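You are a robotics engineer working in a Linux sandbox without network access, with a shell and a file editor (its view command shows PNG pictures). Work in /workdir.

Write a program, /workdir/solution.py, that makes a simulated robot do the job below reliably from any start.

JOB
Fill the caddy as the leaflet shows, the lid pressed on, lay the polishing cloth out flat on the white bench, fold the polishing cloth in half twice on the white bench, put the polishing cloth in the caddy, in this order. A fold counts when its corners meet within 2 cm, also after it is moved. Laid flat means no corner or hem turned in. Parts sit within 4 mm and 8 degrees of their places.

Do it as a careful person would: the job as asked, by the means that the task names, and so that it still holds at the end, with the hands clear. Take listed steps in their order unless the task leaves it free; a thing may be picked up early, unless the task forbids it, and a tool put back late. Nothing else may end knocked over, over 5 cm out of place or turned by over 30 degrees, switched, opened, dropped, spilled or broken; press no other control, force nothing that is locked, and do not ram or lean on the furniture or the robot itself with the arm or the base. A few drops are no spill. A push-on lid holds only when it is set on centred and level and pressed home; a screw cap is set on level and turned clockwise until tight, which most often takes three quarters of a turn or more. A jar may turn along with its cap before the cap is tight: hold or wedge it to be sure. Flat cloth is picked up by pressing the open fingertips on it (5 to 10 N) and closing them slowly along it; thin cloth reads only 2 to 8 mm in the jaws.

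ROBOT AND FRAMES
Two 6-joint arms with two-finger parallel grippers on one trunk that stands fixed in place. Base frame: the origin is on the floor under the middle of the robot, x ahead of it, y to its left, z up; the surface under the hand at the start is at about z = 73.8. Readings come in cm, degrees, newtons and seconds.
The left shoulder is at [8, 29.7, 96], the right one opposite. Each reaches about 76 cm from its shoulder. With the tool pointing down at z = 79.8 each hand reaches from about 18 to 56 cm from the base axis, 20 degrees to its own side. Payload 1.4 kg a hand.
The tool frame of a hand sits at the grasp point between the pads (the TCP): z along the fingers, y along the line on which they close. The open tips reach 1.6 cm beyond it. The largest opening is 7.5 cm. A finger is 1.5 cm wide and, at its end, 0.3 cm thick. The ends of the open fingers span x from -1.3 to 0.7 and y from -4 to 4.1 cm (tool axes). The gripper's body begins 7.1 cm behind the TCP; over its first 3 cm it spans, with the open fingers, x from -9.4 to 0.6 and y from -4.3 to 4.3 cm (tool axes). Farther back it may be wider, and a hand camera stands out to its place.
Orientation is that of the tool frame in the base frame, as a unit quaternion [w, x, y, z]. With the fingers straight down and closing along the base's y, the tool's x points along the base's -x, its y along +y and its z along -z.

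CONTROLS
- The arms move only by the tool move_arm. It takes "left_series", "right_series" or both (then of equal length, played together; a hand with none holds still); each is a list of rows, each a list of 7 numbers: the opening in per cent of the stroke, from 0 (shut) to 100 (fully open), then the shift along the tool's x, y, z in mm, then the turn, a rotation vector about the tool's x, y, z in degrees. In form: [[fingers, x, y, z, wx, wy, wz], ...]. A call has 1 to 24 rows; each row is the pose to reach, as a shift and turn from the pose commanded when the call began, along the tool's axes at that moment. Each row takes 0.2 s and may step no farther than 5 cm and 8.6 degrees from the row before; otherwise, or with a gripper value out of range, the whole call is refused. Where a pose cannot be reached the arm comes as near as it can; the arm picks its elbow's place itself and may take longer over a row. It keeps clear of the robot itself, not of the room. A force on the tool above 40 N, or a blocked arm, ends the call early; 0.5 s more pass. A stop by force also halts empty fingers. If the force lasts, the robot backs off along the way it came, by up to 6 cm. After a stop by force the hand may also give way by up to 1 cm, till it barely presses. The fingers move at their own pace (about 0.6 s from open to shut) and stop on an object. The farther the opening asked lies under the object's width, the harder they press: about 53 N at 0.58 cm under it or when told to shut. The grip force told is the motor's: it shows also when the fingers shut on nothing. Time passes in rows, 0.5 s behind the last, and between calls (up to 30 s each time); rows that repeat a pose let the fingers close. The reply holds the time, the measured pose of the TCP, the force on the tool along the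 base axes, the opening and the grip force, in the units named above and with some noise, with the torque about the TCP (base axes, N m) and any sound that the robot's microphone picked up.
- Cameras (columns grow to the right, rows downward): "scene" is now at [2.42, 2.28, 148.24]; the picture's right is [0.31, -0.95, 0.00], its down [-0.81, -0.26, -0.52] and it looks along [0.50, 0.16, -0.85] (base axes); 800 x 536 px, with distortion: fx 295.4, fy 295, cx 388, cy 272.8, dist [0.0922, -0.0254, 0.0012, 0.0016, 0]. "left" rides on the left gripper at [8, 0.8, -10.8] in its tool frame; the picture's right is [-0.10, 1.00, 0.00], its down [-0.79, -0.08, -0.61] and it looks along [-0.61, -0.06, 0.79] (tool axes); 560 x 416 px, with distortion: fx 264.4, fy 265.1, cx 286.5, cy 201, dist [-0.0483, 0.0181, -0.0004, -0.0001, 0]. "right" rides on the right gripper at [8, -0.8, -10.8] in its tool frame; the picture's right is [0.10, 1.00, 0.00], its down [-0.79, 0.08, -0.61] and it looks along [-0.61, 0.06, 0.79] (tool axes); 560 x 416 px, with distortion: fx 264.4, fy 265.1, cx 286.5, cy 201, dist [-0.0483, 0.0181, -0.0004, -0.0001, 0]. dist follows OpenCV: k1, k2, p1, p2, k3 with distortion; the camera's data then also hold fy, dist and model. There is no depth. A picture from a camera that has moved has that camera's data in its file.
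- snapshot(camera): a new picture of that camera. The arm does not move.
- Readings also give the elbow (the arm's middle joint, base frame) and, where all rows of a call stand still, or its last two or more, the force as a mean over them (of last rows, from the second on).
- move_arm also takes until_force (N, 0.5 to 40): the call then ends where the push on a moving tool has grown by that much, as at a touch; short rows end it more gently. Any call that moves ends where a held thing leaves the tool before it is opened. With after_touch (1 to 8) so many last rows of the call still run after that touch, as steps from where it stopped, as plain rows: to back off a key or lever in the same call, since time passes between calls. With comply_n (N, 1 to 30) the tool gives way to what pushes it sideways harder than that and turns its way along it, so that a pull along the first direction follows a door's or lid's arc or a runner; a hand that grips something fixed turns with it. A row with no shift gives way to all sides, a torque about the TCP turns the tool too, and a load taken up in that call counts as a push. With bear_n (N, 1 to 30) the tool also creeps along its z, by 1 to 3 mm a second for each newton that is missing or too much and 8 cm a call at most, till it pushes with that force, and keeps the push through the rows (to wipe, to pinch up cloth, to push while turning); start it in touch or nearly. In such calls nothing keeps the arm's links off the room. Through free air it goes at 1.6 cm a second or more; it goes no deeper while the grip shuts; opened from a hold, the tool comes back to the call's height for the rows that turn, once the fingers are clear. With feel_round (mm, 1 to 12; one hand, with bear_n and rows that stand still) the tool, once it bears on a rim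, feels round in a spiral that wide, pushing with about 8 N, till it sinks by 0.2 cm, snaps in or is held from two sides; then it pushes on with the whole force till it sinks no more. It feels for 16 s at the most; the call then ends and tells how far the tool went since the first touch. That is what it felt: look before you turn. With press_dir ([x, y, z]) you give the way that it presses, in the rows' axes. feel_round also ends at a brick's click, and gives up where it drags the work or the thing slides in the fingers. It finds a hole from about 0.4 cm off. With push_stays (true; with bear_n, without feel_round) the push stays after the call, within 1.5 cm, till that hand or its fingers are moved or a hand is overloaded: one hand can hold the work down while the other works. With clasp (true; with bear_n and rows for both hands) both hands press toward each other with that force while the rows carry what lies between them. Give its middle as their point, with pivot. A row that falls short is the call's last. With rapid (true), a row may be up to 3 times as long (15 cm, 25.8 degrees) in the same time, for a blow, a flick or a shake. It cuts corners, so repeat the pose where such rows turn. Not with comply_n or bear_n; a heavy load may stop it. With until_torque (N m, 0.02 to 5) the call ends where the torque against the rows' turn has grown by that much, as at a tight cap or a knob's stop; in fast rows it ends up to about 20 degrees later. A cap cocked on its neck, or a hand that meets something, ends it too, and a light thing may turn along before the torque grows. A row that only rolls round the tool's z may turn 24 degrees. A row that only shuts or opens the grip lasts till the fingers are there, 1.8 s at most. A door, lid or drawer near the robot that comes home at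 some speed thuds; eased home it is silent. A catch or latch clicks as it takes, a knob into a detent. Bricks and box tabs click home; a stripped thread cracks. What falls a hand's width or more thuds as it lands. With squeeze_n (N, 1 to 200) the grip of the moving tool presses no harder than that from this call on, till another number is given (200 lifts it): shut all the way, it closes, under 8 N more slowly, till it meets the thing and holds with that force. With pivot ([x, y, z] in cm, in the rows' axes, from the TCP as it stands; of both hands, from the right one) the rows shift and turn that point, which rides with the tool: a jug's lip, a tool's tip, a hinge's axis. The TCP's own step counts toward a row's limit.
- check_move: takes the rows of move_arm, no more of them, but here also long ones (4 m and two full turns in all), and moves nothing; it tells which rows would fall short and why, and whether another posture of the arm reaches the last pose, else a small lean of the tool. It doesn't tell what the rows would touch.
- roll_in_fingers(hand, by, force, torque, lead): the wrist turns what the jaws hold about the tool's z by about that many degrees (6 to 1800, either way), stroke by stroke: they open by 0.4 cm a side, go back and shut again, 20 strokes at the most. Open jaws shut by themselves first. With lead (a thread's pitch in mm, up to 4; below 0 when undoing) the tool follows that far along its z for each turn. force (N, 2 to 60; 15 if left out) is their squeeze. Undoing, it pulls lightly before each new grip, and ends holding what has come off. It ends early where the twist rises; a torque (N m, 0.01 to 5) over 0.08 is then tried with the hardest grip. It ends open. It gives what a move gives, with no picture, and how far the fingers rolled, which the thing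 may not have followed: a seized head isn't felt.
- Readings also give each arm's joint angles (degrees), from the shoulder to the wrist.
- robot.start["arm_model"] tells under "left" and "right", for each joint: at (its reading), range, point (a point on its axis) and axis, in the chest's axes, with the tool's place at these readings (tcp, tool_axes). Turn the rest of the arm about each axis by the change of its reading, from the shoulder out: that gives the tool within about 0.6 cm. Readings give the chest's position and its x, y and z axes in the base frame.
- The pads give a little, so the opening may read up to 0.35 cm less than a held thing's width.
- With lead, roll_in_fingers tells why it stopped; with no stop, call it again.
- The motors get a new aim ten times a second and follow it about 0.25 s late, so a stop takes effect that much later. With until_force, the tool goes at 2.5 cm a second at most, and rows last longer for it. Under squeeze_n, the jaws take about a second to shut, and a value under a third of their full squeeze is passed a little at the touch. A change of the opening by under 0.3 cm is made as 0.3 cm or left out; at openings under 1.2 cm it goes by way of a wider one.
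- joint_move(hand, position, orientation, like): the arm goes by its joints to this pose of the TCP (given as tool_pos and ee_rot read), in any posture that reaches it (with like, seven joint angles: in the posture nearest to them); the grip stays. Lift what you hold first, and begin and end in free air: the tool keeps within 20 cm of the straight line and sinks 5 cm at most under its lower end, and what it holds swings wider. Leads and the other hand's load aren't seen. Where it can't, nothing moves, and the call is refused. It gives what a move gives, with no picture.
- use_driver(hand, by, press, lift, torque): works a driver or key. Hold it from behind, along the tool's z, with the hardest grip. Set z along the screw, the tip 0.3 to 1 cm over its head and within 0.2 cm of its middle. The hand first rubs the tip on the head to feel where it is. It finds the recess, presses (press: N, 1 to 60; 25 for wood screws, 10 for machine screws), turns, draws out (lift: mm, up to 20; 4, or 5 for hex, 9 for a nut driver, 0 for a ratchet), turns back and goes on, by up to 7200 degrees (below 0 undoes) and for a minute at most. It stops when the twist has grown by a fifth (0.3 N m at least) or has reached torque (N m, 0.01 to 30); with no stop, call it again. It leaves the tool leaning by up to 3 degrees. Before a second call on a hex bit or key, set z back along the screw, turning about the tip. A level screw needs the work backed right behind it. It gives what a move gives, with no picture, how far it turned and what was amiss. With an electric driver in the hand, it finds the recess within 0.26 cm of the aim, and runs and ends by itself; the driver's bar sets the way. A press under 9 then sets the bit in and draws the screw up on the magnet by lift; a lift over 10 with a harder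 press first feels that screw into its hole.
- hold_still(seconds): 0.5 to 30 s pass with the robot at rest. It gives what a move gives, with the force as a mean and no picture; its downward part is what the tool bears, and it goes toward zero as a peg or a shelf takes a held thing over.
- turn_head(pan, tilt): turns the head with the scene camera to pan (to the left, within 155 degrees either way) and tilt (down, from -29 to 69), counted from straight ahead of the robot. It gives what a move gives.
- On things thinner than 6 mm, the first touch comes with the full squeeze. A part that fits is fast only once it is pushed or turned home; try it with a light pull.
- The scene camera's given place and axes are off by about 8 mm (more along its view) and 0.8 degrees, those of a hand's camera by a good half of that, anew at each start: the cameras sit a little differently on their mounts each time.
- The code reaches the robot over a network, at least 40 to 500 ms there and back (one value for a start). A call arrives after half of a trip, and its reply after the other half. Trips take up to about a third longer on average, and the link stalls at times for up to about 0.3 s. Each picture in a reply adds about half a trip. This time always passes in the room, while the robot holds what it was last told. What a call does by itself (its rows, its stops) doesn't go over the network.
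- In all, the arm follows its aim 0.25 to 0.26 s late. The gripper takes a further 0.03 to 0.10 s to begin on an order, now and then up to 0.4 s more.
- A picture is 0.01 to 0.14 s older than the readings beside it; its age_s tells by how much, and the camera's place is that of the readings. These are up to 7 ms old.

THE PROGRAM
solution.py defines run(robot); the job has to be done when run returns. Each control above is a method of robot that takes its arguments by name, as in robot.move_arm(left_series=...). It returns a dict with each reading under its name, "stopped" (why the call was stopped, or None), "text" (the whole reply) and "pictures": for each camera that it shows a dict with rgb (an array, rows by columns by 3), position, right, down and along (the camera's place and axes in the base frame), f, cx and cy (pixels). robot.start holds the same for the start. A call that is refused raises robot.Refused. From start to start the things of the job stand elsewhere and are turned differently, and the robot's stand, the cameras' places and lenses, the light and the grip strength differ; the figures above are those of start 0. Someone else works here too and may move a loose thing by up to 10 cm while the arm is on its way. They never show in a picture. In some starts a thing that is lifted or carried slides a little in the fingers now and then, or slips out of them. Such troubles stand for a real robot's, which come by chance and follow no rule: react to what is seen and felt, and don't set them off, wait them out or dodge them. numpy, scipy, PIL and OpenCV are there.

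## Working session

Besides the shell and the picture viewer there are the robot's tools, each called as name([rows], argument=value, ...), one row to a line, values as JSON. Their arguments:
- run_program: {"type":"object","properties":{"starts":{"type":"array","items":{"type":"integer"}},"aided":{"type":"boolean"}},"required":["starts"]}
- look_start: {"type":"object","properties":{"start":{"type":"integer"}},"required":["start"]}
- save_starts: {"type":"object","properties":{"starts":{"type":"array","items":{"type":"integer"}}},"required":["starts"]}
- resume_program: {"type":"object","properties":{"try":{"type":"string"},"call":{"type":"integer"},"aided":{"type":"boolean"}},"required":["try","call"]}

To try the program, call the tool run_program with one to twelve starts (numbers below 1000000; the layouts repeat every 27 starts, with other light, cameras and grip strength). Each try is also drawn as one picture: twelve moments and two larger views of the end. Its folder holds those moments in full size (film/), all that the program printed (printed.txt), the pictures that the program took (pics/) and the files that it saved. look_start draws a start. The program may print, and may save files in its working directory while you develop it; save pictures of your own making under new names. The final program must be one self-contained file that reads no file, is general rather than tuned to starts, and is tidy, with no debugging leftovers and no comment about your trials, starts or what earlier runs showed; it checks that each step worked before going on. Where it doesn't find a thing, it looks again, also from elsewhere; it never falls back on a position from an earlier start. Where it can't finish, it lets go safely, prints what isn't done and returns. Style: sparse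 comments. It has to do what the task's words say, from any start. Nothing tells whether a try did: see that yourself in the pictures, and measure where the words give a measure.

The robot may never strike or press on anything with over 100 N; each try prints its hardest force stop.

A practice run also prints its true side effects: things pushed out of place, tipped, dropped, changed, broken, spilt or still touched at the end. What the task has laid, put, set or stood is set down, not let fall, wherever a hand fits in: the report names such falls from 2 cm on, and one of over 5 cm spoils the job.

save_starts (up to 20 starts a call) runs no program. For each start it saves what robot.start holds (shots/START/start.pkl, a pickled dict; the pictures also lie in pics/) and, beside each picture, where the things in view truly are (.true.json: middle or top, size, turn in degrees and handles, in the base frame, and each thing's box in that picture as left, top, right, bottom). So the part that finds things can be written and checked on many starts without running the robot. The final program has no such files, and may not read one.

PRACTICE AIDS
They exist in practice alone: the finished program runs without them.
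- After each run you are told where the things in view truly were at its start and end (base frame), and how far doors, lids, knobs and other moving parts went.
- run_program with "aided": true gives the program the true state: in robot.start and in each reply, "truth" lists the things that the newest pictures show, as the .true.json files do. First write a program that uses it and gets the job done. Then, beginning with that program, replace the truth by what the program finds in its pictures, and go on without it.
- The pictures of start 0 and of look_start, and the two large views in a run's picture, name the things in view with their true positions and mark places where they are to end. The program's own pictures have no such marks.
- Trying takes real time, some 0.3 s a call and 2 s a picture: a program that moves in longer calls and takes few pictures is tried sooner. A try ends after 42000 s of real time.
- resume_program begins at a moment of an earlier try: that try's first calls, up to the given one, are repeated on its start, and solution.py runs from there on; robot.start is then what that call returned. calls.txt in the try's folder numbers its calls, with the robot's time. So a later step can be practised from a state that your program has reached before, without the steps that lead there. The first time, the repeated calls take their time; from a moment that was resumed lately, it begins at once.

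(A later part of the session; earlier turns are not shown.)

View /workdir/runs/143_start309/film.png

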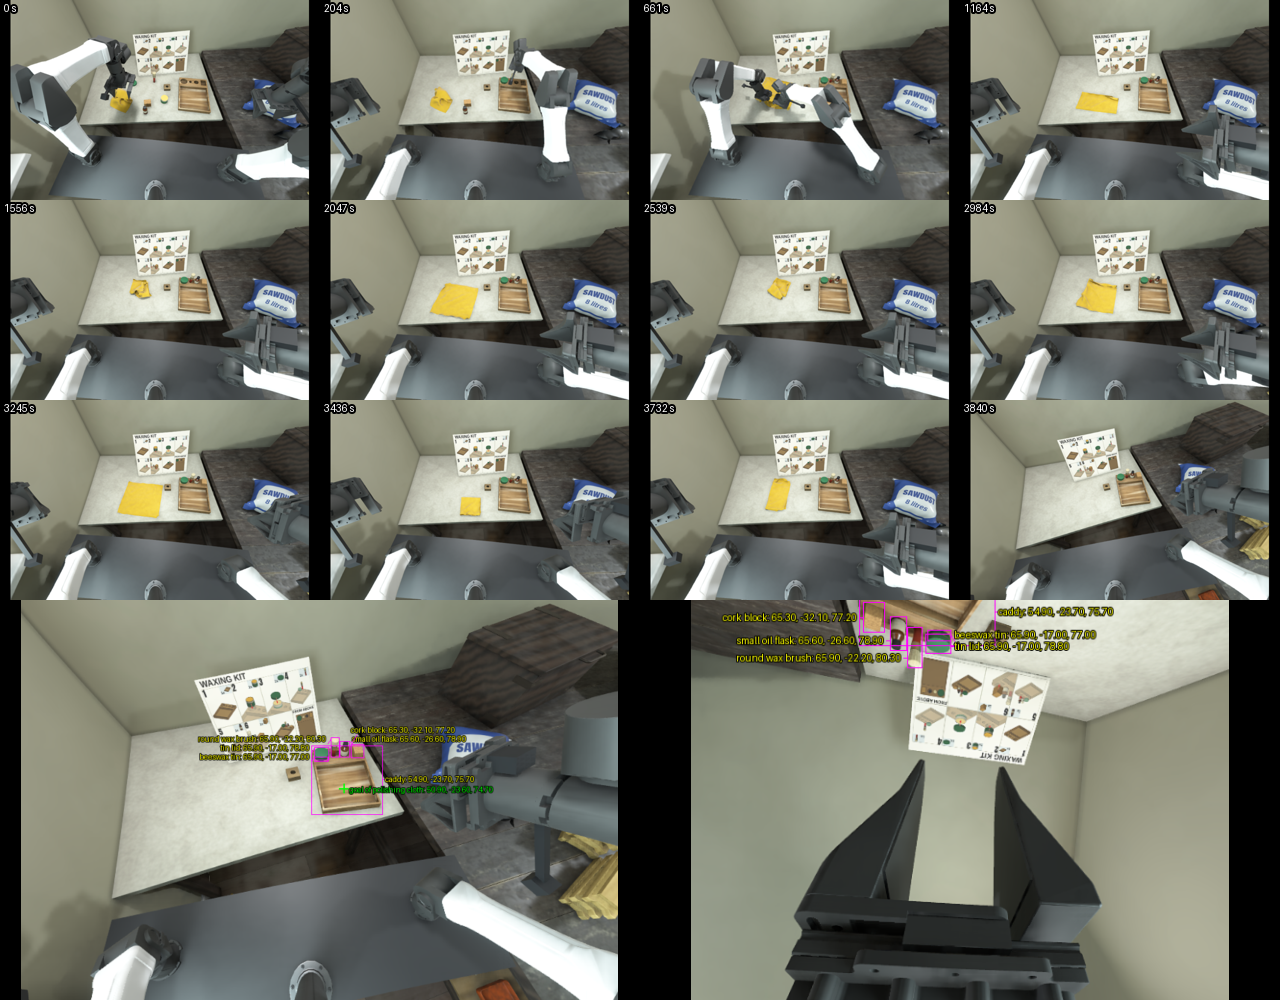

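```bash
cd /workdir; wc -l solution.py; ls -t | head -20; cat dev/t128.py | head -80
```

```text
3167 solution.py
dev
runs
solution.py
v
shots
pics
start0
import numpy as np
from scipy.spatial.distance import pdist
D={298:([57.6,-25.3,84],[[46.3,-31.4],[46.6,-26.2],[47.2,-21.8],[47.5,-16.4]],[[53.7,-20.6,75.8],[53.6,-20.0,75.1],[53.7,-20.0,74.9],[53.5,-21.0,74.9]]),
299:([26.6,-52.6,68],[[13.9,-55.1],[15.8,-50.5],[17.4,-46.3],[19.4,-41.2]],[[33.3,-64.0,75.1],[33.2,-63.3,75.9],[32.7,-63.4,74.7],[33.3,-63.8,74.9]]),
300:([38.9,-30.2,-96],[[50.3,-24.1],[49.8,-29.2],[49.5,-33.6],[49.1,-39.2]],[[41.8,-36.9,76.5],[41.6,-37.2,76.3],[40.7,-37.6,75.7],[41.3,-37.5,75.7]]),
301:([43.0,-33.7,-100],[[54.8,-28.6],[54.0,-33.6],[53.2,-38.2],[52.2,-43.4]],[[43.6,-41.6,74.7],[43.5,-41.5,73.9],[44.3,-40.5,75.3],[43.3,-41.1,75.8]]),
302:([41.3,-33.6,82],[[29.7,-39.1],[30.4,-33.9],[31.1,-29.5],[31.7,-24.2]],[[51.8,-42.2,76.4],[52.1,-42.5,76.2],[51.5,-42.3,76.0],[51.9,-41.8,75.8]]),
303:([42.1,-34.1,-96],[[53.5,-27.9],[53.1,-33.1],[52.7,-37.7],[52.1,-43.1]],[[42.7,-41.7,76.2],[42.1,-42.7,75.0],[41.7,-42.6,74.5],[42.0,-42.2,74.5]]),
304:([52.5,-18.3,-95],[[63.9,-12.3],[63.4,-17.4],[63.0,-21.9],[62.4,-27.3]],[[40.7,-23.4,75.3],[41.7,-24.0,76.7],[40.3,-23.4,75.8],[40.7,-22.9,75.2]]),
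305:([43.3,-35.8,95],[[33.1,-43.9],[33.1,-39.1],[32.2,-34.3],[31.9,-29.1]],[[54.4,-42.9,74.3],[55.1,-42.1,74.8],[54.9,-43.1,74.8],[54.4,-42.6,74.5]]),
306:([50.1,-45.2,-102],[[62.3,-40.3],[61.2,-45.4],[60.2,-49.9],[59.0,-55.1]],[[38.8,-48.7,76.6],[38.5,-49.4,76.1],[39.0,-49.1,75.6],[39.3,-49.5,75.6]]),
307:([35.4,-41.9,-95],[[46.7,-35.8],[46.5,-40.9],[46.0,-45.4],[45.4,-50.8]],[[37.5,-49.4,75.3],[38.0,-49.9,75.8],[38.3,-48.8,76.6],[37.5,-49.5,75.2]]),
308:([40.9,-38.5,-95],[[52.1,-32.3],[51.7,-37.5],[51.5,-41.9],[51.1,-47.2]],[[43.6,-45.3,75.9],[43.2,-46.1,75.1],[43.0,-46.0,75.0],[43.2,-46.0,74.8]])}
np.set_printoptions(precision=2,suppress=True)
for s,(c,P,C) in D.items():
    def off(a):
        a=np.radians(a);R=np.array([[np.cos(a),-np.sin(a)],[np.sin(a),np.cos(a)]])
        return np.linalg.norm((np.array(P)-c[:2])@R-np.c_[[-7.2,-2,2.5,7.91],[10.8]*4],axis=1)
    a=min(np.linspace(c[2]-.5,c[2]+.5,11),key=lambda a:(off(a)[[0,2,3]]**2).sum())
    C=np.array(C);print(s,off(a),'xy %.2f 3d %.2f'%(pdist(C[:,:2]).max(),pdist(C).max()),'01 02 03 12 13 23',pdist(C))
```

```bash
cd /workdir; ls -dt */*143* 2>/dev/null | head -20; ls -d tries* runs* 2>/dev/null; grep -n "open(\|imwrite\|pickle\|truth\|np.save\|np.load" solution.py | head
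```

```text
runs/143_start304
runs/143_start309
runs/143_start301
runs/143_start307
runs/143_start302
runs/143_start305
runs/143_start306
runs/143_start299
runs/143_start298
runs/143_start308
runs/143_start303
runs/143_start300
runs/116_start143
runs
```

```bash
cd /workdir; ls runs/143_start305 runs/143_start305/film; cat runs/143_start305/printed.txt | tail -20; echo ----; cat runs/143_start309/printed.txt | tail; echo ---; cat runs/143_start303/printed.txt | tail; echo; cat runs/143_start304/printed.txt | tail; python dev/t128.py; grep -n -i "stop" runs/143_start309/calls.txt | head
```

```text
runs/143_start305:
calls.txt
film
film.png
pics
printed.txt
solution.py

runs/143_start305/film:
00_0s.png
01_45s.png
02_81s.png
03_139s.png
04_224s.png
05_359s.png
06_480s.png
07_632s.png
08_770s.png
09_907s.png
10_1035s.png
11_1136s.png
----
Stopped, as the cloth wasn't found. Not packed: cloth.
---

298 [0.14 0.08 0.11 0.11] xy 1.02 3d 1.08 01 02 03 12 13 23 [0.93 1.08 1.   0.22 1.02 1.02]
299 [0.17 0.06 0.11 0.12] xy 0.85 3d 1.30 01 02 03 12 13 23 [1.07 0.94 0.28 1.3  1.12 0.75]
300 [0.05 0.06 0.15 0.23] xy 1.30 3d 1.53 01 02 03 12 13 23 [0.41 1.53 1.12 1.15 0.73 0.61]
301 [0.13 0.08 0.1  0.03] xy 1.30 3d 1.95 01 02 03 12 13 23 [0.81 1.44 1.24 1.9  1.95 1.27]
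302 [0.14 0.13 0.13 0.07] xy 0.73 3d 0.83 01 02 03 12 13 23 [0.47 0.51 0.73 0.66 0.83 0.67]
303 [0.08 0.07 0.12 0.09] xy 1.35 3d 2.17 01 02 03 12 13 23 [1.67 2.17 1.91 0.65 0.71 0.5 ]
304 [0.14 0.07 0.08 0.13] xy 1.52 3d 2.11 01 02 03 12 13 23 [1.82 0.64 0.51 1.77 2.11 0.88]
305 [0.13 0.48 0.12 0.2 ] xy 1.06 3d 1.17 01 02 03 12 13 23 [1.17 0.73 0.36 1.02 0.91 0.77]
306 [0.17 0.13 0.06 0.07] xy 0.94 3d 1.37 01 02 03 12 13 23 [0.91 1.1  1.37 0.77 0.95 0.5 ]
307 [0.14 0.16 0.08 0.01] xy 1.14 3d 1.76 01 02 03 12 13 23 [0.87 1.64 0.14 1.39 0.88 1.76]
308 [0.19 0.19 0.07 0.06] xy 0.92 3d 1.36 01 02 03 12 13 23 [1.2  1.29 1.36 0.24 0.32 0.28]
```

View /workdir/runs/143_start305/film.png

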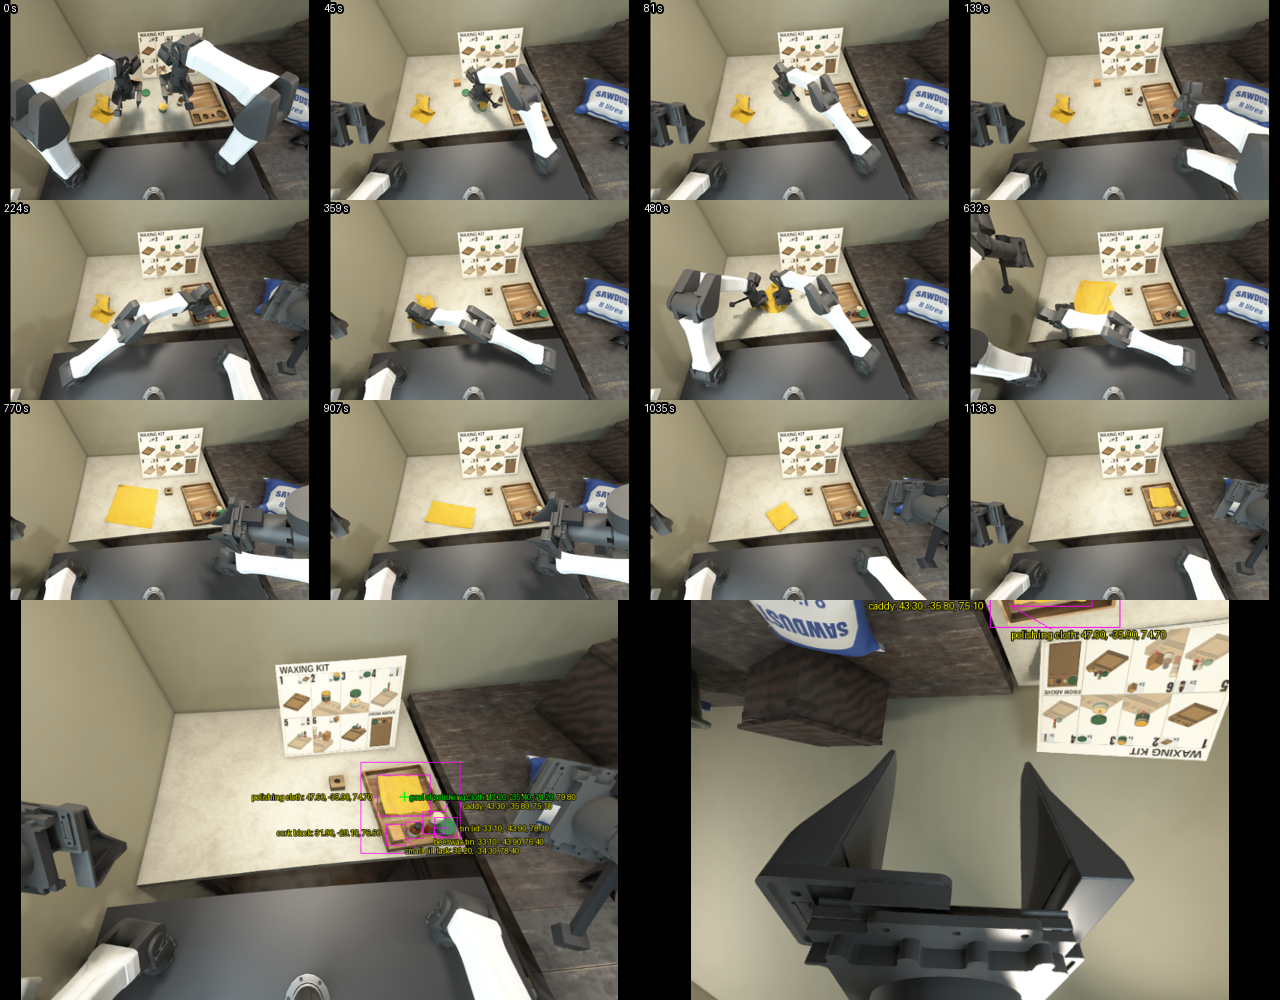

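View /workdir/runs/143_start303/film.png

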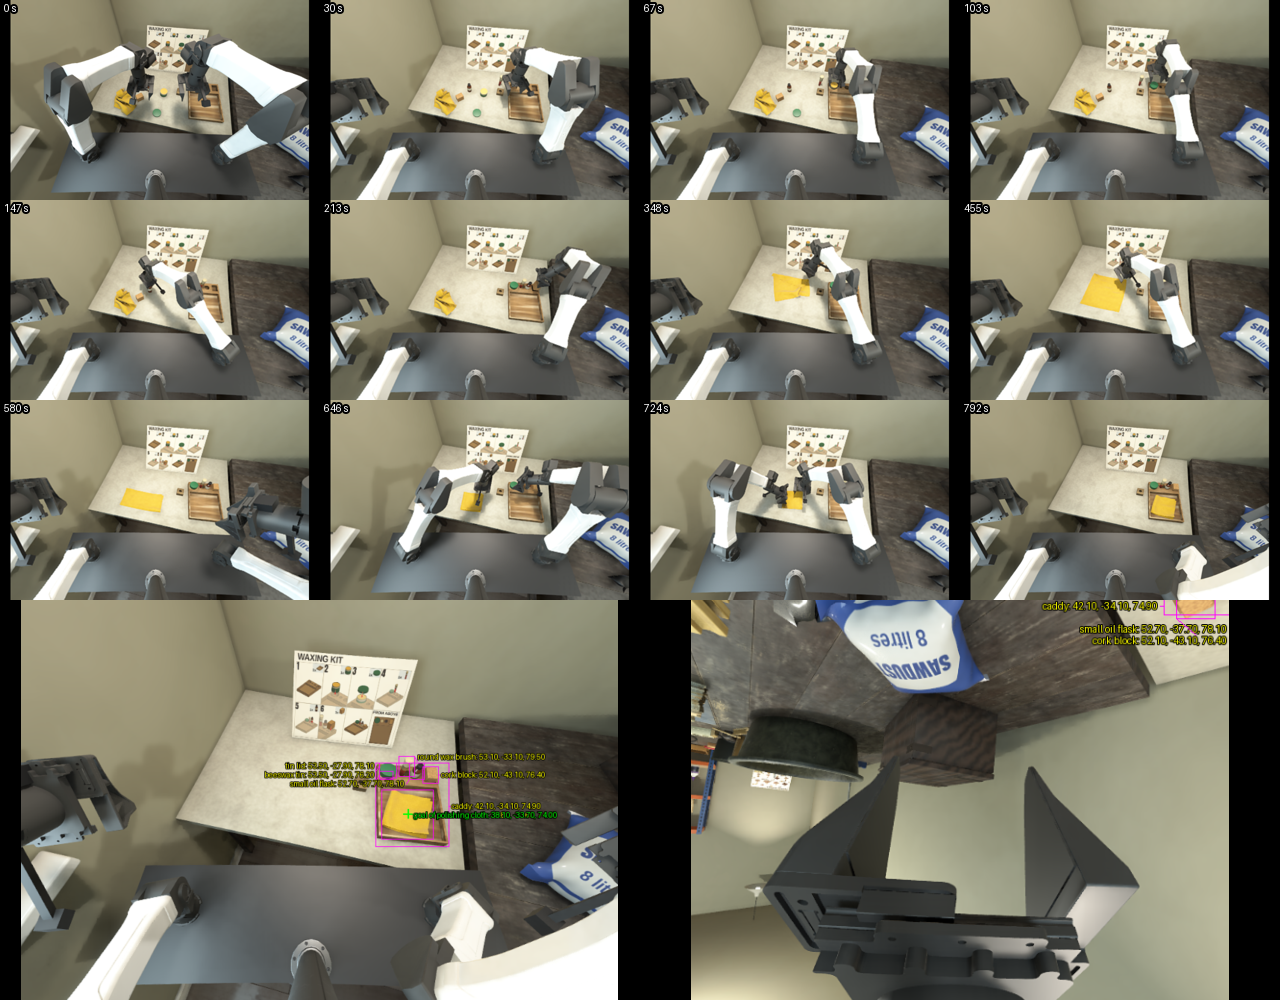

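```bash
cd /workdir; wc -l dev/{kin,view,shapes,body,world,find,rig,parts,outline,hands,cloth,job}.py; cat dev/job.py; sed -n 1,3p runs/143_start309/calls.txt | cut -c1-300; awk 'NR>=1860 && NR<=1925' runs/143_start309/calls.txt | cut -c1-220
```

```text
   164 dev/kin.py
    54 dev/view.py
   254 dev/shapes.py
   195 dev/body.py
   182 dev/world.py
   186 dev/find.py
   261 dev/rig.py
   531 dev/parts.py
   271 dev/outline.py
   325 dev/hands.py
   770 dev/cloth.py
    26 dev/job.py
  3219 total


# ---------------------------------------------------------------- the job

def run(robot):
    rig = Folder(robot)
    undone = list(PARTS) + ["cloth"]
    try:
        rig.find_room()
        for hand in HANDS:
            rig.calibrate(hand)
        for name in PARTS:
            rig.fit(name)
            dbg("stage", rig, name)
            undone.remove(name)
        rig.pack_cloth()
        if rig.untidy > 2:
            print("The cloth is put away, but its corners may be over 2 cm apart.")
    except (Trouble, robot.Refused) as trouble:
        print(f"Stopped, as {trouble}. Not packed: {', '.join(undone)}.")
        with contextlib.suppress(Trouble, robot.Refused):
            rig.unload()
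            rig.put_down()
    if "bench" in rig.world.slot:
        rig.park()
    dbg("end", rig)
1 0.1 s snapshot
2 0.2 s snapshot
3 3.4 s move_arm
1860 3732.3 s snapshot
1861 3739.9 s move_arm
1862 3740.0 s snapshot
1863 3742.7 s move_arm
1864 3743.8 s move_arm
1865 3744.8 s move_arm
1866 3745.8 s move_arm
1867 3746.8 s move_arm
1868 3747.8 s move_arm
1869 3749.3 s move_arm
1870 3750.1 s move_arm
1871 3751.0 s move_arm
1872 3752.0 s move_arm
1873 3756.1 s move_arm
1874 3756.1 s snapshot
1875 3758.4 s move_arm
1876 3759.6 s move_arm
1877 3760.8 s move_arm
1878 3761.8 s move_arm
1879 3762.8 s move_arm
1880 3763.8 s move_arm
1881 3764.9 s move_arm
1882 3766.4 s move_arm
1883 3767.2 s move_arm
1884 3768.2 s move_arm
1885 3769.2 s move_arm
1886 3773.8 s move_arm
1887 3774.6 s move_arm
1888 3775.7 s move_arm
1889 3776.5 s move_arm
1890 3777.5 s move_arm
1891 3782.9 s move_arm
1892 3788.3 s move_arm
1893 3789.7 s move_arm
1894 3790.5 s joint_move
1895 3799.0 s move_arm
1896 3802.1 s move_arm
1897 3802.8 s move_arm
1898 3805.9 s hold_still
1899 3811.3 s move_arm
1900 3813.7 s move_arm
1901 3814.9 s move_arm
1902 3817.7 s move_arm
1903 3823.2 s move_arm
1904 3828.6 s move_arm
1905 3832.4 s move_arm
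1906 3833.2 s joint_move
1907 3833.2 s snapshot
1908 3835.0 s turn_head
1909 3835.1 s snapshot
1910 3837.0 s turn_head
1911 3837.1 s snapshot
1912 3840.3 s move_arm
```

```bash
cd /workdir; cat dev/parts.py
```

```text
# ---------------------------------------------------------------- filling the caddy

PAD = np.array([0.0, 0.0, 0.9])
SIGHT_LINE = np.linspace([2.5, 0, -2], [7, 0, -9], 6)
TIPS_AT = {"tin": 2.85, "lid": 0.22, "brush": 8.3, "flask": 3.5, "cork": 2.95}
LID_SEAT, LID_RIM = 3.5, 0.82
TILTS = (-44, -38, -24, -12, 0, 12, 24, 34, 42, 49, 57, 61, 65)
LYING_TILTS = (-140, -120, -100, -80, -60, -40, 40, 60, 80, 100, 120, 140)
SURE = {"caddy": 0.7, "tin": 0.55, "lid": 0.62, "brush": 0.52, "flask": 0.52, "cork": 0.68, "stand": 0.68}


class Grasp:
    """The tool's pose in a part's axes, and the part's width there."""

    def __init__(self, name, azimuth, tilt):
        shape, R = SHAPES[name], tool_axes(azimuth, tilt)
        self.T = pose(R, np.r_[-(R @ PAD)[:2], TIPS_AT[name] + tip_drop(R)])
        self.width = 2 * (np.abs(R[:2, 1]) @ shape.half[:2] if isinstance(shape, Box) else shape.radius)
        self.opening = min(self.width + 2.0, STROKE)


class Packer(Rig):
    mishaps = ()

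    def unfold(self, hand, goal):
        """Takes a folded arm's camera round its own shoulder, reaching out no farther than is needed."""
        for _ in range(8):
            q = self.q[hand]
            way = through(q, np.r_[goal[0], q[1:3], 5, 0, 0], goal - [0, 0, 0, 20, 0, 0])
            if q[2] < 150 or not self.go(hand, thinned(hand, way, 0.4)):
                return
            self.go(hand, [self.q[hand] - [0, 0, 0, 4, 0, 0]])

    def find_room(self):
        """Draws the arms in, then finds the bench and the leaflet."""
        pan, tilt = self.state["head pan, tilt"]
        ways = {}
        for hand in HANDS:
            tucked = np.array([pan + 5 * SIDE[hand], -48, 100, 80, 0, 0])
            self.unfold(hand, tucked)
            T = self.tool(hand)
            rise = self.line(hand, shifted(T, UP * max(0, 96 - T[2, 3])), 3, ease=False)
            ways[hand] = [(q, self.grip[hand]) for q in thinned(hand, [*rise, *through(rise[-1], tucked)])]
        self.follow(ways)
        for hand in HANDS:
            self.sync(hand)
        for turn in (0, -12, 12, 0):
            if turn or "bench" in self.world.slot:
                self.read(self.robot.turn_head(pan=pan + turn, tilt=tilt))
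            view = self.look()
            level = 74.0
            self.world.reset("bench", find_bench(view, level) + [level], [1.5, 1.5, 1.5, 1.0])
            if self.observe(view, "bench", 0.6) >= 0.6:
                break
        else:
            raise Trouble("the bench wasn't found")
        self.balance(view)
        score, T = find_leaflet(view, self.bench)
        if score > 0.35:
            self.world.put("leaflet", T)
        self.survey()

    def calibrate(self, hand):
        """Learns where a hand truly is by looking at the things that the head has seen."""
        self.park([OTHER[hand]])
        things = [self.world.place(name)[:3, 3] for name in self.world.riders(None) if name != "leaflet"]
        middle, count = np.mean(things, 0), 0
        for aside, far in ((0, 32), (-14, 28), (10, 28), (0, 40), (-20, 40)):
            if self.peer(hand, middle + self.bench[:3, 1] * aside, far):
                view = self.look(hand)
                support = self.world.observe_all(view)
                dbg("calibrate", self, hand, support, self.world.joint_error(hand, self.q[hand]))
                if support >= 0.25:
                    count += 1
                    for name in ["bench"] + self.world.riders(None):
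                        if name == "bench" or (name != "leaflet" and self.in_sight(view, name) > 0.5):
                            self.observe(view, name, 0.6)
            if count == 2:
                return

    def track(self, view, name):
        """Finds a thing on the bench afresh; forgets it if its place shows empty."""
        world = self.world
        taken = [(other, world.place(other)) for other in world.riders(None)
                 if name != other in ("caddy", "leaflet") or {name, other} == {"stand", "cork"}]
        score, T = find_thing(view, name, self.bench, taken)
        if name in PARTS and name != "lid" and score < 0.74:
            lying = find_thing(view, name, self.bench, taken, True)
            score, T = lying if lying[0] > score + 0.08 else (score, T)
        dbg("track", self, view, name, score, T)
        if score < SURE[name]:
            if name in PARTS and name in world.on and self.in_sight(view, name) > 0.7:
                world.forget(name)
            return False
        upright = T[2, 2] > 0.9
        spin = 0.0 if upright and isinstance(SHAPES[name], Lathe) else 4.0
        same = name in world.on and world.on[name] is None
        if same:
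            d = untwist(inv(world.place(name)) @ T)
            period = {"cork": 180, "stand": 90}.get(name, 360)
            same = norm(d[:3]) < 1.5 and abs(wrap(norm(d[3:]), period)) < 12
        if same:
            world.loosen(name, [0.12, 0.12, 0, 0, 0, spin / 6])
        else:
            world.put(name, T if spin else pose(p=T[:3, 3]), [1.0, 1.0, 0, 0, 0, spin])
        if self.observe(view, name) < 0.5 and same:
            world.put(name, T if spin else pose(p=T[:3, 3]), [1.0, 1.0, 0, 0, 0, spin])
            self.observe(view, name)
        return True

    def survey(self, wanted=("caddy",)):
        """Looks over the bench with the head; for what is missing, with the arms elsewhere and then from the hands."""
        def missing():
            return [name for name in wanted if name not in self.world.on]

        unseen = plane_grid(self.bench @ pose(p=[-13, 0, 0]), (20, 45), 5).reshape(-1, 3)
        for attempt in range(3):
            self.park(watch=unseen)
            view = self.look()
            self.scan(view, missing() if attempt else ("caddy",) + PARTS + ("stand",))
            if not attempt:
                self.heap = heap_points(view, self.bench, ~self.cover(view, "bench"))
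            unseen = unseen[~view.shows(view.project(unseen))]
            if not missing() or not len(unseen):
                break
        for hand, aside in (("right", -22), ("left", 18), ("right", 0), ("left", 0), ("right", -36)):
            if missing():
                self.park([OTHER[hand]])
                if self.peer(hand, apply(self.bench, [-16, aside, 0])):
                    view = self.look(hand)
                    self.world.observe_all(view)
                    self.scan(view, missing())
        if missing():
            raise Trouble(f"the {missing()[0]} wasn't found")

    def scan(self, view, names):
        for name in names:
            if self.world.on.get(name) is None:
                self.track(view, name)

    def peer(self, hand, point, far=30.0):
        """Points a hand's camera at a spot."""
        qs, cost = [], []
        ahead = heading(point - arm_root(hand))
        for tilt in (-30, -15, 0, 15):
            for turn in (-50, -25, 0, 25, 50):
                R = tool_axes(ahead + turn, tilt)
                q = self.solve(hand, pose(R, point - R @ apply(self.world.mount(hand), [0, -0.25 * far, far])))
                if q is not None:
                    qs.append(q)
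                    cost.append(abs(tilt + 15) + 0.4 * abs(turn))
        cost = np.array(cost) + 1e3 * (self.room(hand, qs, STROKE) < 2) if qs else [1e3]
        return np.min(cost) < 1e3 and not self.travel(hand, qs[np.argmin(cost)], STROKE)

    # Planning

    def seat(self, name, turn=0.0):
        """Where a part belongs, turned about its axis."""
        if name == "lid":
            return self.world.place("tin") @ pose(rot_z(turn), UP * LID_SEAT)
        return self.world.place("caddy") @ pose(rot_z(turn), [POCKET[name], POCKET_ROW, CADDY_FLOOR])

    def misgiving(self, hand, name, tool):
        """Against a pose in which something hides the part from the hand's camera, or in which it went wrong before."""
        hidden = max(0, 1 - self.distance(apply(tool, SIGHT_LINE), [name, "cloth"]).min())
        changes = [untwist(inv(tool) @ T) for other, T in self.mishaps if other == hand]
        return 1.5 * hidden + sum(norm(d[:3]) < 12 and norm(d[3:]) < 35 for d in changes)

    def holds(self, name, T, tilts, taking):
        """How good each (hand, tilt, azimuth) is for taking or leaving the part at T."""
        shape, found = SHAPES[name], {}
        for hand in HANDS:
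            trials = {}
            for tilt in tilts:
                for azimuth in range(0, 360, 90 if isinstance(shape, Box) else 10):
                    grasp = Grasp(name, azimuth, tilt)
                    tool = T @ grasp.T
                    if abs(tool[2, 1]) > 0.1 or tool[2, 2] > -0.4:
                        continue
                    qs = [self.solve(hand, shifted(tool, UP * z)) for z in (-0.5, 4.0)]
                    if qs[0] is not None and qs[1] is not None:
                        gap = round(grasp.opening if taking else grasp.width + 0.7, 1)
                        trials.setdefault(gap, []).append((tilt, azimuth, self.solve(hand, tool, False), qs[1]))
            for gap, entries in trials.items():
                skip = [name, OTHER[hand]] + ["tin"] * (name == "lid" and not taking)
                low, high = (self.room(hand, [e[k] for e in entries], gap, skip=skip) for k in (2, 3))
                for (tilt, azimuth, q, above), room in zip(entries, np.minimum(low, high)):
                    slack = np.min([np.minimum(v - JOINT_MIN, JOINT_MAX - v) for v in (q, above)])
                    if room > 0.25:
                        found[hand, tilt, azimuth] = (-3 * max(0, 1.5 - room) ** 2 - 0.03 * max(0, 10 - slack) ** 2
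                                                      - (tilt / 45) ** 2 - (q[4] / 90) ** 2 - (q[5] / 130) ** 2
                                                      - self.misgiving(hand, name, self.world.tool(hand, q)))
        return found

    def transfer(self, name, takes, leaves):
        """The best way to take and leave with one grasp: (score, hand, grasp, turn at the end)."""
        period = 180 if isinstance(SHAPES[name], Box) else 1
        ends = {}
        for (hand, tilt, azimuth), score in leaves.items():
            key = (hand, tilt, azimuth % period)
            ends[key] = max(ends.get(key, (-np.inf, 0)), (score, azimuth))
        best = (-np.inf,)
        for (hand, tilt, azimuth), score in takes.items():
            end, final = ends.get((hand, tilt, azimuth % period), (-np.inf, 0))
            if score + end > best[0]:
                best = (score + end, hand, Grasp(name, azimuth, tilt), final - azimuth)
        return best

    def free_spots(self, name, count):
        spots = plane_grid(self.bench @ pose(p=[-15, -4, 0]), (13, 28), 2.0).reshape(-1, 3)
        free = np.minimum(*(self.distance(spots + UP * z, [name]) for z in (1, 4)))
        reach = np.max([np.abs(norm(spots[:, :2] - arm_root(hand)[:2]) - 38) for hand in HANDS], 0)
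        brink = np.maximum(14 - BENCH_HALF[0] - apply(inv(self.bench), spots)[:, 0], 0)
        chosen = []
        for k in np.argsort(0.2 * reach - free + 0.5 * brink):
            if free[k] > SHAPES[name].radius + 1.5 and all(norm(spots[k] - other) > 9 for other in chosen):
                chosen.append(spots[k])
        return chosen[:count]

    def plan(self, name):
        """The next move of a part: (hand, grasp, turn, bench pose or None for its seat)."""
        T = self.world.place(name)
        tilts = TILTS if T[2, 2] > 0.9 else (-62, -54, -46, 54, 60, 66)
        takes = self.holds(name, T, tilts, True)
        leaves = self.holds(name, self.seat(name), TILTS, False)
        best = self.transfer(name, takes, leaves) + (None,)
        if best[0] < -5:
            for spot in self.free_spots(name, 7):
                for turn in range(0, 180, 30) if isinstance(SHAPES[name], Box) else [0]:
                    relay = pose(rot_z(turn), spot)
                    first = self.transfer(name, takes, self.holds(name, relay, tilts, False))
                    if first[0] - 2 > best[0]:
                        score = first[0] - 2 + max(self.transfer(name, self.holds(name, relay, TILTS, True), leaves)[0], -40)
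                        best = max(best, (score, *first[1:], relay), key=by_score)
        if np.isinf(best[0]) and T[2, 2] < 0.9:
            takes = self.holds(name, T, LYING_TILTS, True)
            for spot, hand in itertools.product(self.free_spots(name, 3), HANDS):
                R = rot_z(heading(arm_root(hand) - spot) - heading(T[:3, 2])) @ T[:3, :3]
                relay = pose(R, np.r_[spot[:2] - R[:2, 2] * SHAPES[name].height / 2, T[2, 3]])
                score, *move = self.transfer(name, takes, self.holds(name, relay, LYING_TILTS, False))
                best = max(best, (score - norm(spot - arm_root(hand)), *move, relay), key=by_score)
        dbg("plan", self, name, best, len(takes), len(leaves))
        if not np.isfinite(best[0]) or not leaves:
            raise Blocked(f"no hand can bring the {name} to its place")
        return best[1:]

    # Handling

    def sight(self, hand, name):
        """Looks at a loose part from close by. False if it isn't where it was thought to be."""
        view = self.look(hand)
        before = self.world.place(name)
        self.world.loosen(name, [0.15, 0.15, 0, 0, 0, 1.0 * (isinstance(SHAPES[name], Box) or before[2, 2] < 0.9)])
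        for other in self.world.riders(None):
            if other in ("leaflet", name) or self.in_sight(view, other) < 0.6:
                continue
            if norm(self.world.place(other)[:3, 3] - before[:3, 3]) < 14 + SHAPES[other].radius:
                if self.observe(view, other) < 0.35:
                    self.track(view, other)
        if self.observe(view, name) < 0.5 and not self.track(view, name):
            return False
        d = untwist(inv(before) @ self.world.place(name))
        return norm(d[:3]) < 2.5 and norm(d[3:]) < 15

    def pick(self, hand, name, grasp):
        world, slant = self.world, UP

        def goal(over):
            T = world.place(name) @ grasp.T
            T = shifted(T, UP * max(0, world.level + 0.2 + tip_drop(T) - T[2, 3]))
            top = apply(world.place(name), SHAPES[name].corners)[:, 2].max()
            return T if over is None else shifted(T, slant * (top + over + tip_drop(T) - T[2, 3]))

        self.park([OTHER[hand]])
        if self.room(hand, [self.solve(hand, goal(3.5), False)], grasp.opening)[0] < 0:
            slant = UP - goal(None)[:3, 2] * LEVEL
        if self.travel(hand, goal(3.5), grasp.opening) or not self.sight(hand, name):
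            raise Slip(f"the {name} wasn't where it had been seen")
        for _ in range(3):
            if self.glide(hand, goal(1.0)) or not self.sight(hand, name):
                raise Slip(f"the {name} has moved")
            if norm((self.tool(hand) - goal(1.0))[:2, 3]) < 0.45:
                break
        if self.room(hand, [self.solve(hand, goal(None), False)], grasp.opening, skip=[name])[0] < 0:
            raise Slip(f"something stands in the way of the {name}")
        why = self.glide(hand, goal(None), 0.8, free=False)
        for _ in range(2):
            if not why and norm((self.tool(hand) - goal(None))[:3, 3] * [1, 1, 2 if name == "lid" else 1]) > 0.25:
                why = self.glide(hand, goal(None), 0.5, free=False)
        dbg("at", self, hand, "grasp", goal(None))
        if not why:
            self.jaws(hand, 0.0, 3, squeeze_n=200)
        if why or abs(self.gap(hand) - grasp.width + 0.25) > 0.7:
            self.jaws(hand, grasp.opening)
            self.glide(hand, shifted(self.tool(hand), UP * 6))
            raise Slip(f"the {name} wasn't gripped")
        tool = self.tool(hand)
        T = world.place(name)
        middle = apply(inv(tool) @ T, UP * grasp.T[2, 3])
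        boxy = isinstance(SHAPES[name], Box)
        self.doubt[hand][1:4, 0, 0] += 0.15
        world.put(name, shifted(T, -tool[:3, 1] * middle[1]), [0.25, 0.2, 0.15, 1.5, 1.5, 4.0 if boxy else 1.5], hand)
        self.glide(hand, shifted(tool, UP * 1.6), 0.8)
        self.see_held(self.look(hand), name)

    def see_held(self, view, name):
        hand, world = view.hand, self.world
        if self.gap(hand) > 1.0:
            for doubt, need in (([0.04, 0.02, 0.04, 0.2, 0.5, 0.2], 0.52), ([0.5, 0.1, 0.5, 1.5, 8, 1.5], 0.45)):
                world.loosen(name, doubt)
                if self.observe(view, name, need) >= need:
                    return
        raise Slip(f"the {name} has slipped")

    def see_seat(self, view, name):
        world = self.world
        for doubt in ([0.02, 0.02, 0, 0, 0, 0.1], [0.7, 0.7, 0, 0, 0, 3]):
            world.loosen("caddy", doubt)
            if self.observe(view, "caddy", 0.5) >= 0.5:
                if name == "lid":
                    self.observe(view, "tin", 0.6)
                return True
        return False

    def tool_for(self, hand, name, T):
        """The tool's pose that brings the held part to T; a round part keeps the jaws' own turn."""
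        held = inv(self.tool(hand)) @ self.world.place(name)
        return T @ inv(held)

    def align(self, hand, name, turn, height):
        """Holds the part over its seat, by eye."""
        for attempt in range(7):
            why = self.glide(hand, self.tool_for(hand, name, shifted(self.seat(name, turn), UP * height)), 0.7)
            view = self.look(hand)
            self.see_held(view, name)
            if why or not self.see_seat(view, name):
                return False
            miss = untwist(inv(shifted(self.seat(name, turn), UP * height)) @ self.world.place(name))
            dbg("align", self, name, miss)
            if norm(miss[:3]) > 2.5:
                return False
            if norm(miss[:2]) < 0.07 + 0.012 * attempt and abs(miss[2]) < 0.3 and norm(miss[3:]) < 1.5:
                break
        return True

    def bring(self, hand, name, turn, height):
        """Carries the part to just over its seat, also if the caddy has been moved meanwhile."""
        for _ in range(3):
            over = self.tool_for(hand, name, shifted(self.seat(name, turn), UP * (height + 1.8)))
            if norm((self.world.tool(hand, self.solve(hand, over, False)) - over)[:3, 3]) > 1:
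                break
            self.travel(hand, over)
            view = self.look(hand)
            self.see_held(view, name)
            if self.see_seat(view, name) and self.align(hand, name, turn, height):
                return
            self.glide(hand, shifted(self.tool(hand), UP * 4))
            if not any(self.track(self.look(camera), "caddy") for camera in (None, hand)):
                break
        raise Slip(f"the place for the {name} wasn't reached")

    def lower(self, hand, name, T):
        """Lowers the held part toward T. Gives how far above it has stayed."""
        self.glide(hand, self.tool_for(hand, name, T), 0.4, free=False)
        return self.world.place(name)[2, 3] - T[2, 3]

    def enter(self, hand, name, turn, aside):
        """Lowers the part's foot into its pocket. Where it stands on the rim instead, that tells its true height."""
        def sunk(x):
            return CADDY_TOP - (inv(self.world.place("caddy", x)) @ self.world.place(name, x))[2:3, 3]

        if aside.any():
            self.lower(hand, name, shifted(self.seat(name, turn), aside + UP * (POCKET_DEPTH + 0.3)))
        for depth in (0.7, 1.0):
            self.lower(hand, name, shifted(self.seat(name, turn), aside + UP * (POCKET_DEPTH - depth)))
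            view = self.look(hand)
            self.see_held(view, name)
            self.see_seat(view, name)
            dbg("align", self, name + " in", untwist(inv(self.seat(name, turn)) @ self.world.place(name)))
            if sunk(self.world.x)[0] > 0.55:
                return True
        self.world.learn(sunk, self.world.keys_of(view) + ["bench", name], [0.15])
        return False

    def insert(self, hand, name, turn):
        """Puts the part in its pocket; where it stays on the rim, tries again a little aside."""
        for aside, way in ((0, 0), (0, 0), (0.17, 0), (0.17, 180), (0.17, 90), (0.17, 270), (0.3, 0), (0.3, 180)):
            self.bring(hand, name, turn, POCKET_DEPTH + 0.35)
            entered = self.enter(hand, name, turn, toward(heading(self.tool(hand)[:3, 1]) + 90 + way) * aside)
            for push, enough in ((0.15, 0.2), (0.6, 0.3), (1.2, 1.2)) if entered else ():
                if self.lower(hand, name, shifted(self.seat(name, turn), -UP * push)) - push < enough:
                    return self.release(hand, name, self.seat(name, turn), "caddy")
            rise = self.seat(name)[2, 3] + POCKET_DEPTH + 1 - self.world.place(name)[2, 3]
            self.glide(hand, shifted(self.tool(hand), UP * rise))
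        raise Slip(f"the {name} didn't go into its pocket")

    def press(self, hand, forces):
        """Pushes straight down, harder and harder, till something snaps home."""
        q = self.q[hand]
        for force in forces:
            order = self.pushing(hand, q, -UP * force)
            why = self.play({hand: [(between, self.grip[hand]) for between in np.linspace(self.order[hand], order, 4)[1:]]})
            dbg("say", self, hand, f"press {force}")
            if why or self.snapped() or norm((fk(hand, q) - fk(hand, self.q[hand]))[:2, 3]) > 0.8:
                break
        q = self.q[hand]
        self.play({hand: [(self.pushing(hand, q, -UP * share * force), self.grip[hand]) for share in (0.6, 0.25, 0)]})
        self.way[hand] = np.zeros(6)
        return self.snapped()

    def snapped(self):
        return any("snap" in sound or "click" in sound for sound in self.heard)

    def cap(self, hand, turn):
        """Sets the lid on the tin, a little aside each time till it sinks over the rim, and presses it home."""
        outward = heading(self.seat("lid")[:3, 3] - arm_root(hand))
        for aside, way in ((0, 0), (0.17, 180), (0.17, 0), (0.3, 180), (0.2, 110), (0.2, 250), (0.3, 0), (0, 0)):
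            self.bring(hand, "lid", turn, LID_RIM + 0.3)
            seat = self.seat("lid", turn)
            self.heard = []
            for height in (LID_RIM + 0.15, 0.3):
                self.lower(hand, "lid", shifted(seat, toward(outward + way) * aside + UP * height))
            self.press(hand, [4])
            above = self.world.place("lid")[2, 3] - seat[2, 3]
            dbg("lid above", self, above)
            if self.snapped() or (above < 0.47 and self.press(hand, range(10, 35, 6))):
                return self.release(hand, "lid", seat, "caddy")
            self.glide(hand, shifted(self.tool(hand), UP * 2), 0.7)
        raise Slip("the lid didn't snap home")

    def release(self, hand, name, T, on=None):
        boxy = isinstance(SHAPES[name], Box)
        self.jaws(hand, min(self.gap(hand) + 1.0, STROKE), 3)
        self.world.put(name, T, [0.1, 0.1, 0.05, 0.5, 0.5, 2.0 * boxy] if on else [0.4, 0.4, 0, 0, 0, 3.0 * boxy], on)
        self.doubt[hand][1:4, 0, 0] += 0.15
        tool = self.tool(hand)
        top = apply(T, SHAPES[name].corners)[:, 2].max()
        self.glide(hand, shifted(tool, UP * (top + 2.5 + tip_drop(tool) - tool[2, 3])), 1.0)

    def see_tilt(self, hand, name):
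        """Finds out whether the held part stands askew between the pads."""
        def support(angle):
            self.world.put(name, pads @ pose(rot_y(angle)) @ inv(pads) @ T, [0.4, 0.1, 0.4, 1.5, 5, 1.5], hand)
            return sum(self.observe(view, name, commit=False) for view in views) - abs(angle) / 300 - 0.05 * bool(angle)

        views = [view for view in (self.look(hand), self.look()) if view.hand or self.in_sight(view, name) > 0.25]
        pads, T = self.tool(hand) @ pose(p=PAD), self.world.place(name)
        support(max(range(-30, 31, 10), key=support))
        for view in views:
            self.observe(view, name, 0.55)

    def set_down(self, hand, name, T):
        self.travel(hand, self.tool_for(hand, name, shifted(T, UP * 2.0)))
        self.see_tilt(hand, name)
        self.land(hand, name, T)

    def land(self, hand, name, T):
        self.lower(hand, name, shifted(T, UP * 0.7))
        for push in np.arange(0.1, 1.6, 0.35):
            if self.lower(hand, name, shifted(T, -UP * push)) > 0.3:
                break
        self.release(hand, name, T)

    def seated(self, hand, name):
        """Whether the part is seen to sit in its place."""
        for camera in (hand, None):
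            view = self.look(camera)
            self.see_seat(view, None)
            self.world.loosen(name, [0.1, 0.1, 0.25, 2, 2, 0])
            if self.observe(view, name, 0.45) >= 0.45:
                miss = inv(self.seat(name)) @ self.world.place(name)
                dbg("align", self, name + " seated", untwist(miss))
                return norm(miss[:3, 3]) < 0.4 and miss[2, 2] > np.cos(np.radians(8))
            self.park()
        self.world.forget(name)
        return False

    def unload(self):
        """After a mishap: puts down what a hand may still hold."""
        for name, hand in [(name, hand) for hand in HANDS for name in self.world.riders(hand)]:
            if self.gap(hand) > 1.0:
                tool, here = self.tool(hand), self.world.place(name)
                R = rot_vec(np.degrees(np.cross(here[:3, 2], UP)) * (here[2, 2] > 0.9)) @ here[:3, :3]
                drop = -(SHAPES[name].corners @ R[2]).min()
                for spot in sorted(self.free_spots(name, 6), key=lambda spot: norm(spot - here[:3, 3])):
                    T = pose(rot_z(heading(spot - arm_root(hand)) - heading(tool[:3, 3] - arm_root(hand))) @ R, spot + UP * drop)
                    q = self.solve(hand, self.tool_for(hand, name, T))
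                    if q is not None and self.room(hand, [q], self.gap(hand) + 1)[0] > 0.3:
                        self.set_down(hand, name, T)
                        break
                else:
                    self.land(hand, name, pose(here[:3, :3], np.r_[here[:2, 3], self.world.level + drop]))
            self.world.forget(name)

    def find_lid_on_tin(self):
        """A lid that has slipped from the fingers may lie loose on the tin."""
        self.park()
        view, T = self.look(), shifted(self.seat("lid"), UP * 0.5)
        top = view.project(apply(T, BALL * [1.5, 1.5, 0] + UP * SHAPES["lid"].height))
        if sample(colour_maps(view)["green"], top).mean() > 0.5:
            self.world.put("lid", T, [0.4, 0.4, 0.2, 3, 3, 0], "caddy")
            self.observe(view, "lid")

    def fit(self, name):
        """Brings one part to its place and sees that it sits there."""
        self.mishaps, hand = [], HANDS[0]
        for _ in range(12):
            if name not in self.world.on:
                self.survey(("caddy", name))
            try:
                hand, grasp, turn, relay = self.plan(name)
                self.pick(hand, name, grasp)
                if relay is not None:
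                    self.set_down(hand, name, relay @ pose(rot_z(turn)))
                    continue
                if name == "lid":
                    self.cap(hand, turn)
                else:
                    self.insert(hand, name, turn)
                if self.seated(hand, name):
                    return
            except Slip as slip:
                dbg("slip", self, slip)
                self.mishaps.append((hand, self.tool(hand)))
                self.unload()
                if name == "lid" and name not in self.world.on:
                    self.find_lid_on_tin()
                self.survey(("caddy", name))
        raise Trouble(f"the {name} isn't in its place")
```

```bash
cd /workdir; ls runs/143_start309/pics | wc -l; ls runs/143_start309/pics | tail -30; ls runs/143_start305/pics | head -100 | tr '\n' ' '
```

```text
538
777_scene.json
777_scene.png
780_left.json
780_left.png
794_right.json
794_right.png
819_scene.json
819_scene.png
822_left.json
822_left.png
834_right.json
834_right.png
860_scene.json
860_scene.png
862_right.json
862_right.png
876_left.json
876_left.png
914_scene.json
914_scene.png
916_right.json
916_right.png
930_left.json
930_left.png
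944_left.json
944_left.png
987_scene.json
987_scene.png
989_left.json
989_left.png
000_left.json 000_left.png 000_right.json 000_right.png 000_scene.json 000_scene.png 001_left.json 001_left.png 002_right.json 002_right.png 007_scene.json 007_scene.png 010_scene.json 010_scene.png 013_left.json 013_left.png 015_left.json 015_left.png 019_right.json 019_right.png 022_right.json 022_right.png 024_right.json 024_right.png 027_right.json 027_right.png 032_right.json 032_right.png 034_right.json 034_right.png 037_right.json 037_right.png 039_right.json 039_right.png 041_right.json 041_right.png 043_right.json 043_right.png 046_right.json 046_right.png 048_right.json 048_right.png 050_right.json 050_right.png 053_right.json 053_right.png 059_right.json 059_right.png 062_right.json 062_right.png 064_right.json 064_right.png 071_right.json 071_right.png 074_right.json 074_right.png 076_right.json 076_right.png 078_right.json 078_right.png 081_right.json 081_right.png 093_right.json 093_right.png 095_right.json 095_right.png 098_right.json 098_right.png 102_right.json 102_right.png 105_right.json 105_right.png 107_right.json 107_right.png 109_right.json 109_right.png 111_right.json 111_right.png 114_right.json 114_right.png 116_right.json 116_right.png 118_right.json 118_right.png 122_right.json 122_right.png 124_right.json 124_right.png 126_right.json 126_right.png 128_right.json 128_right.png 131_right.json 131_right.png 137_right.json 137_right.png 139_right.json 139_right.png 141_right.json 141_right.png 
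```

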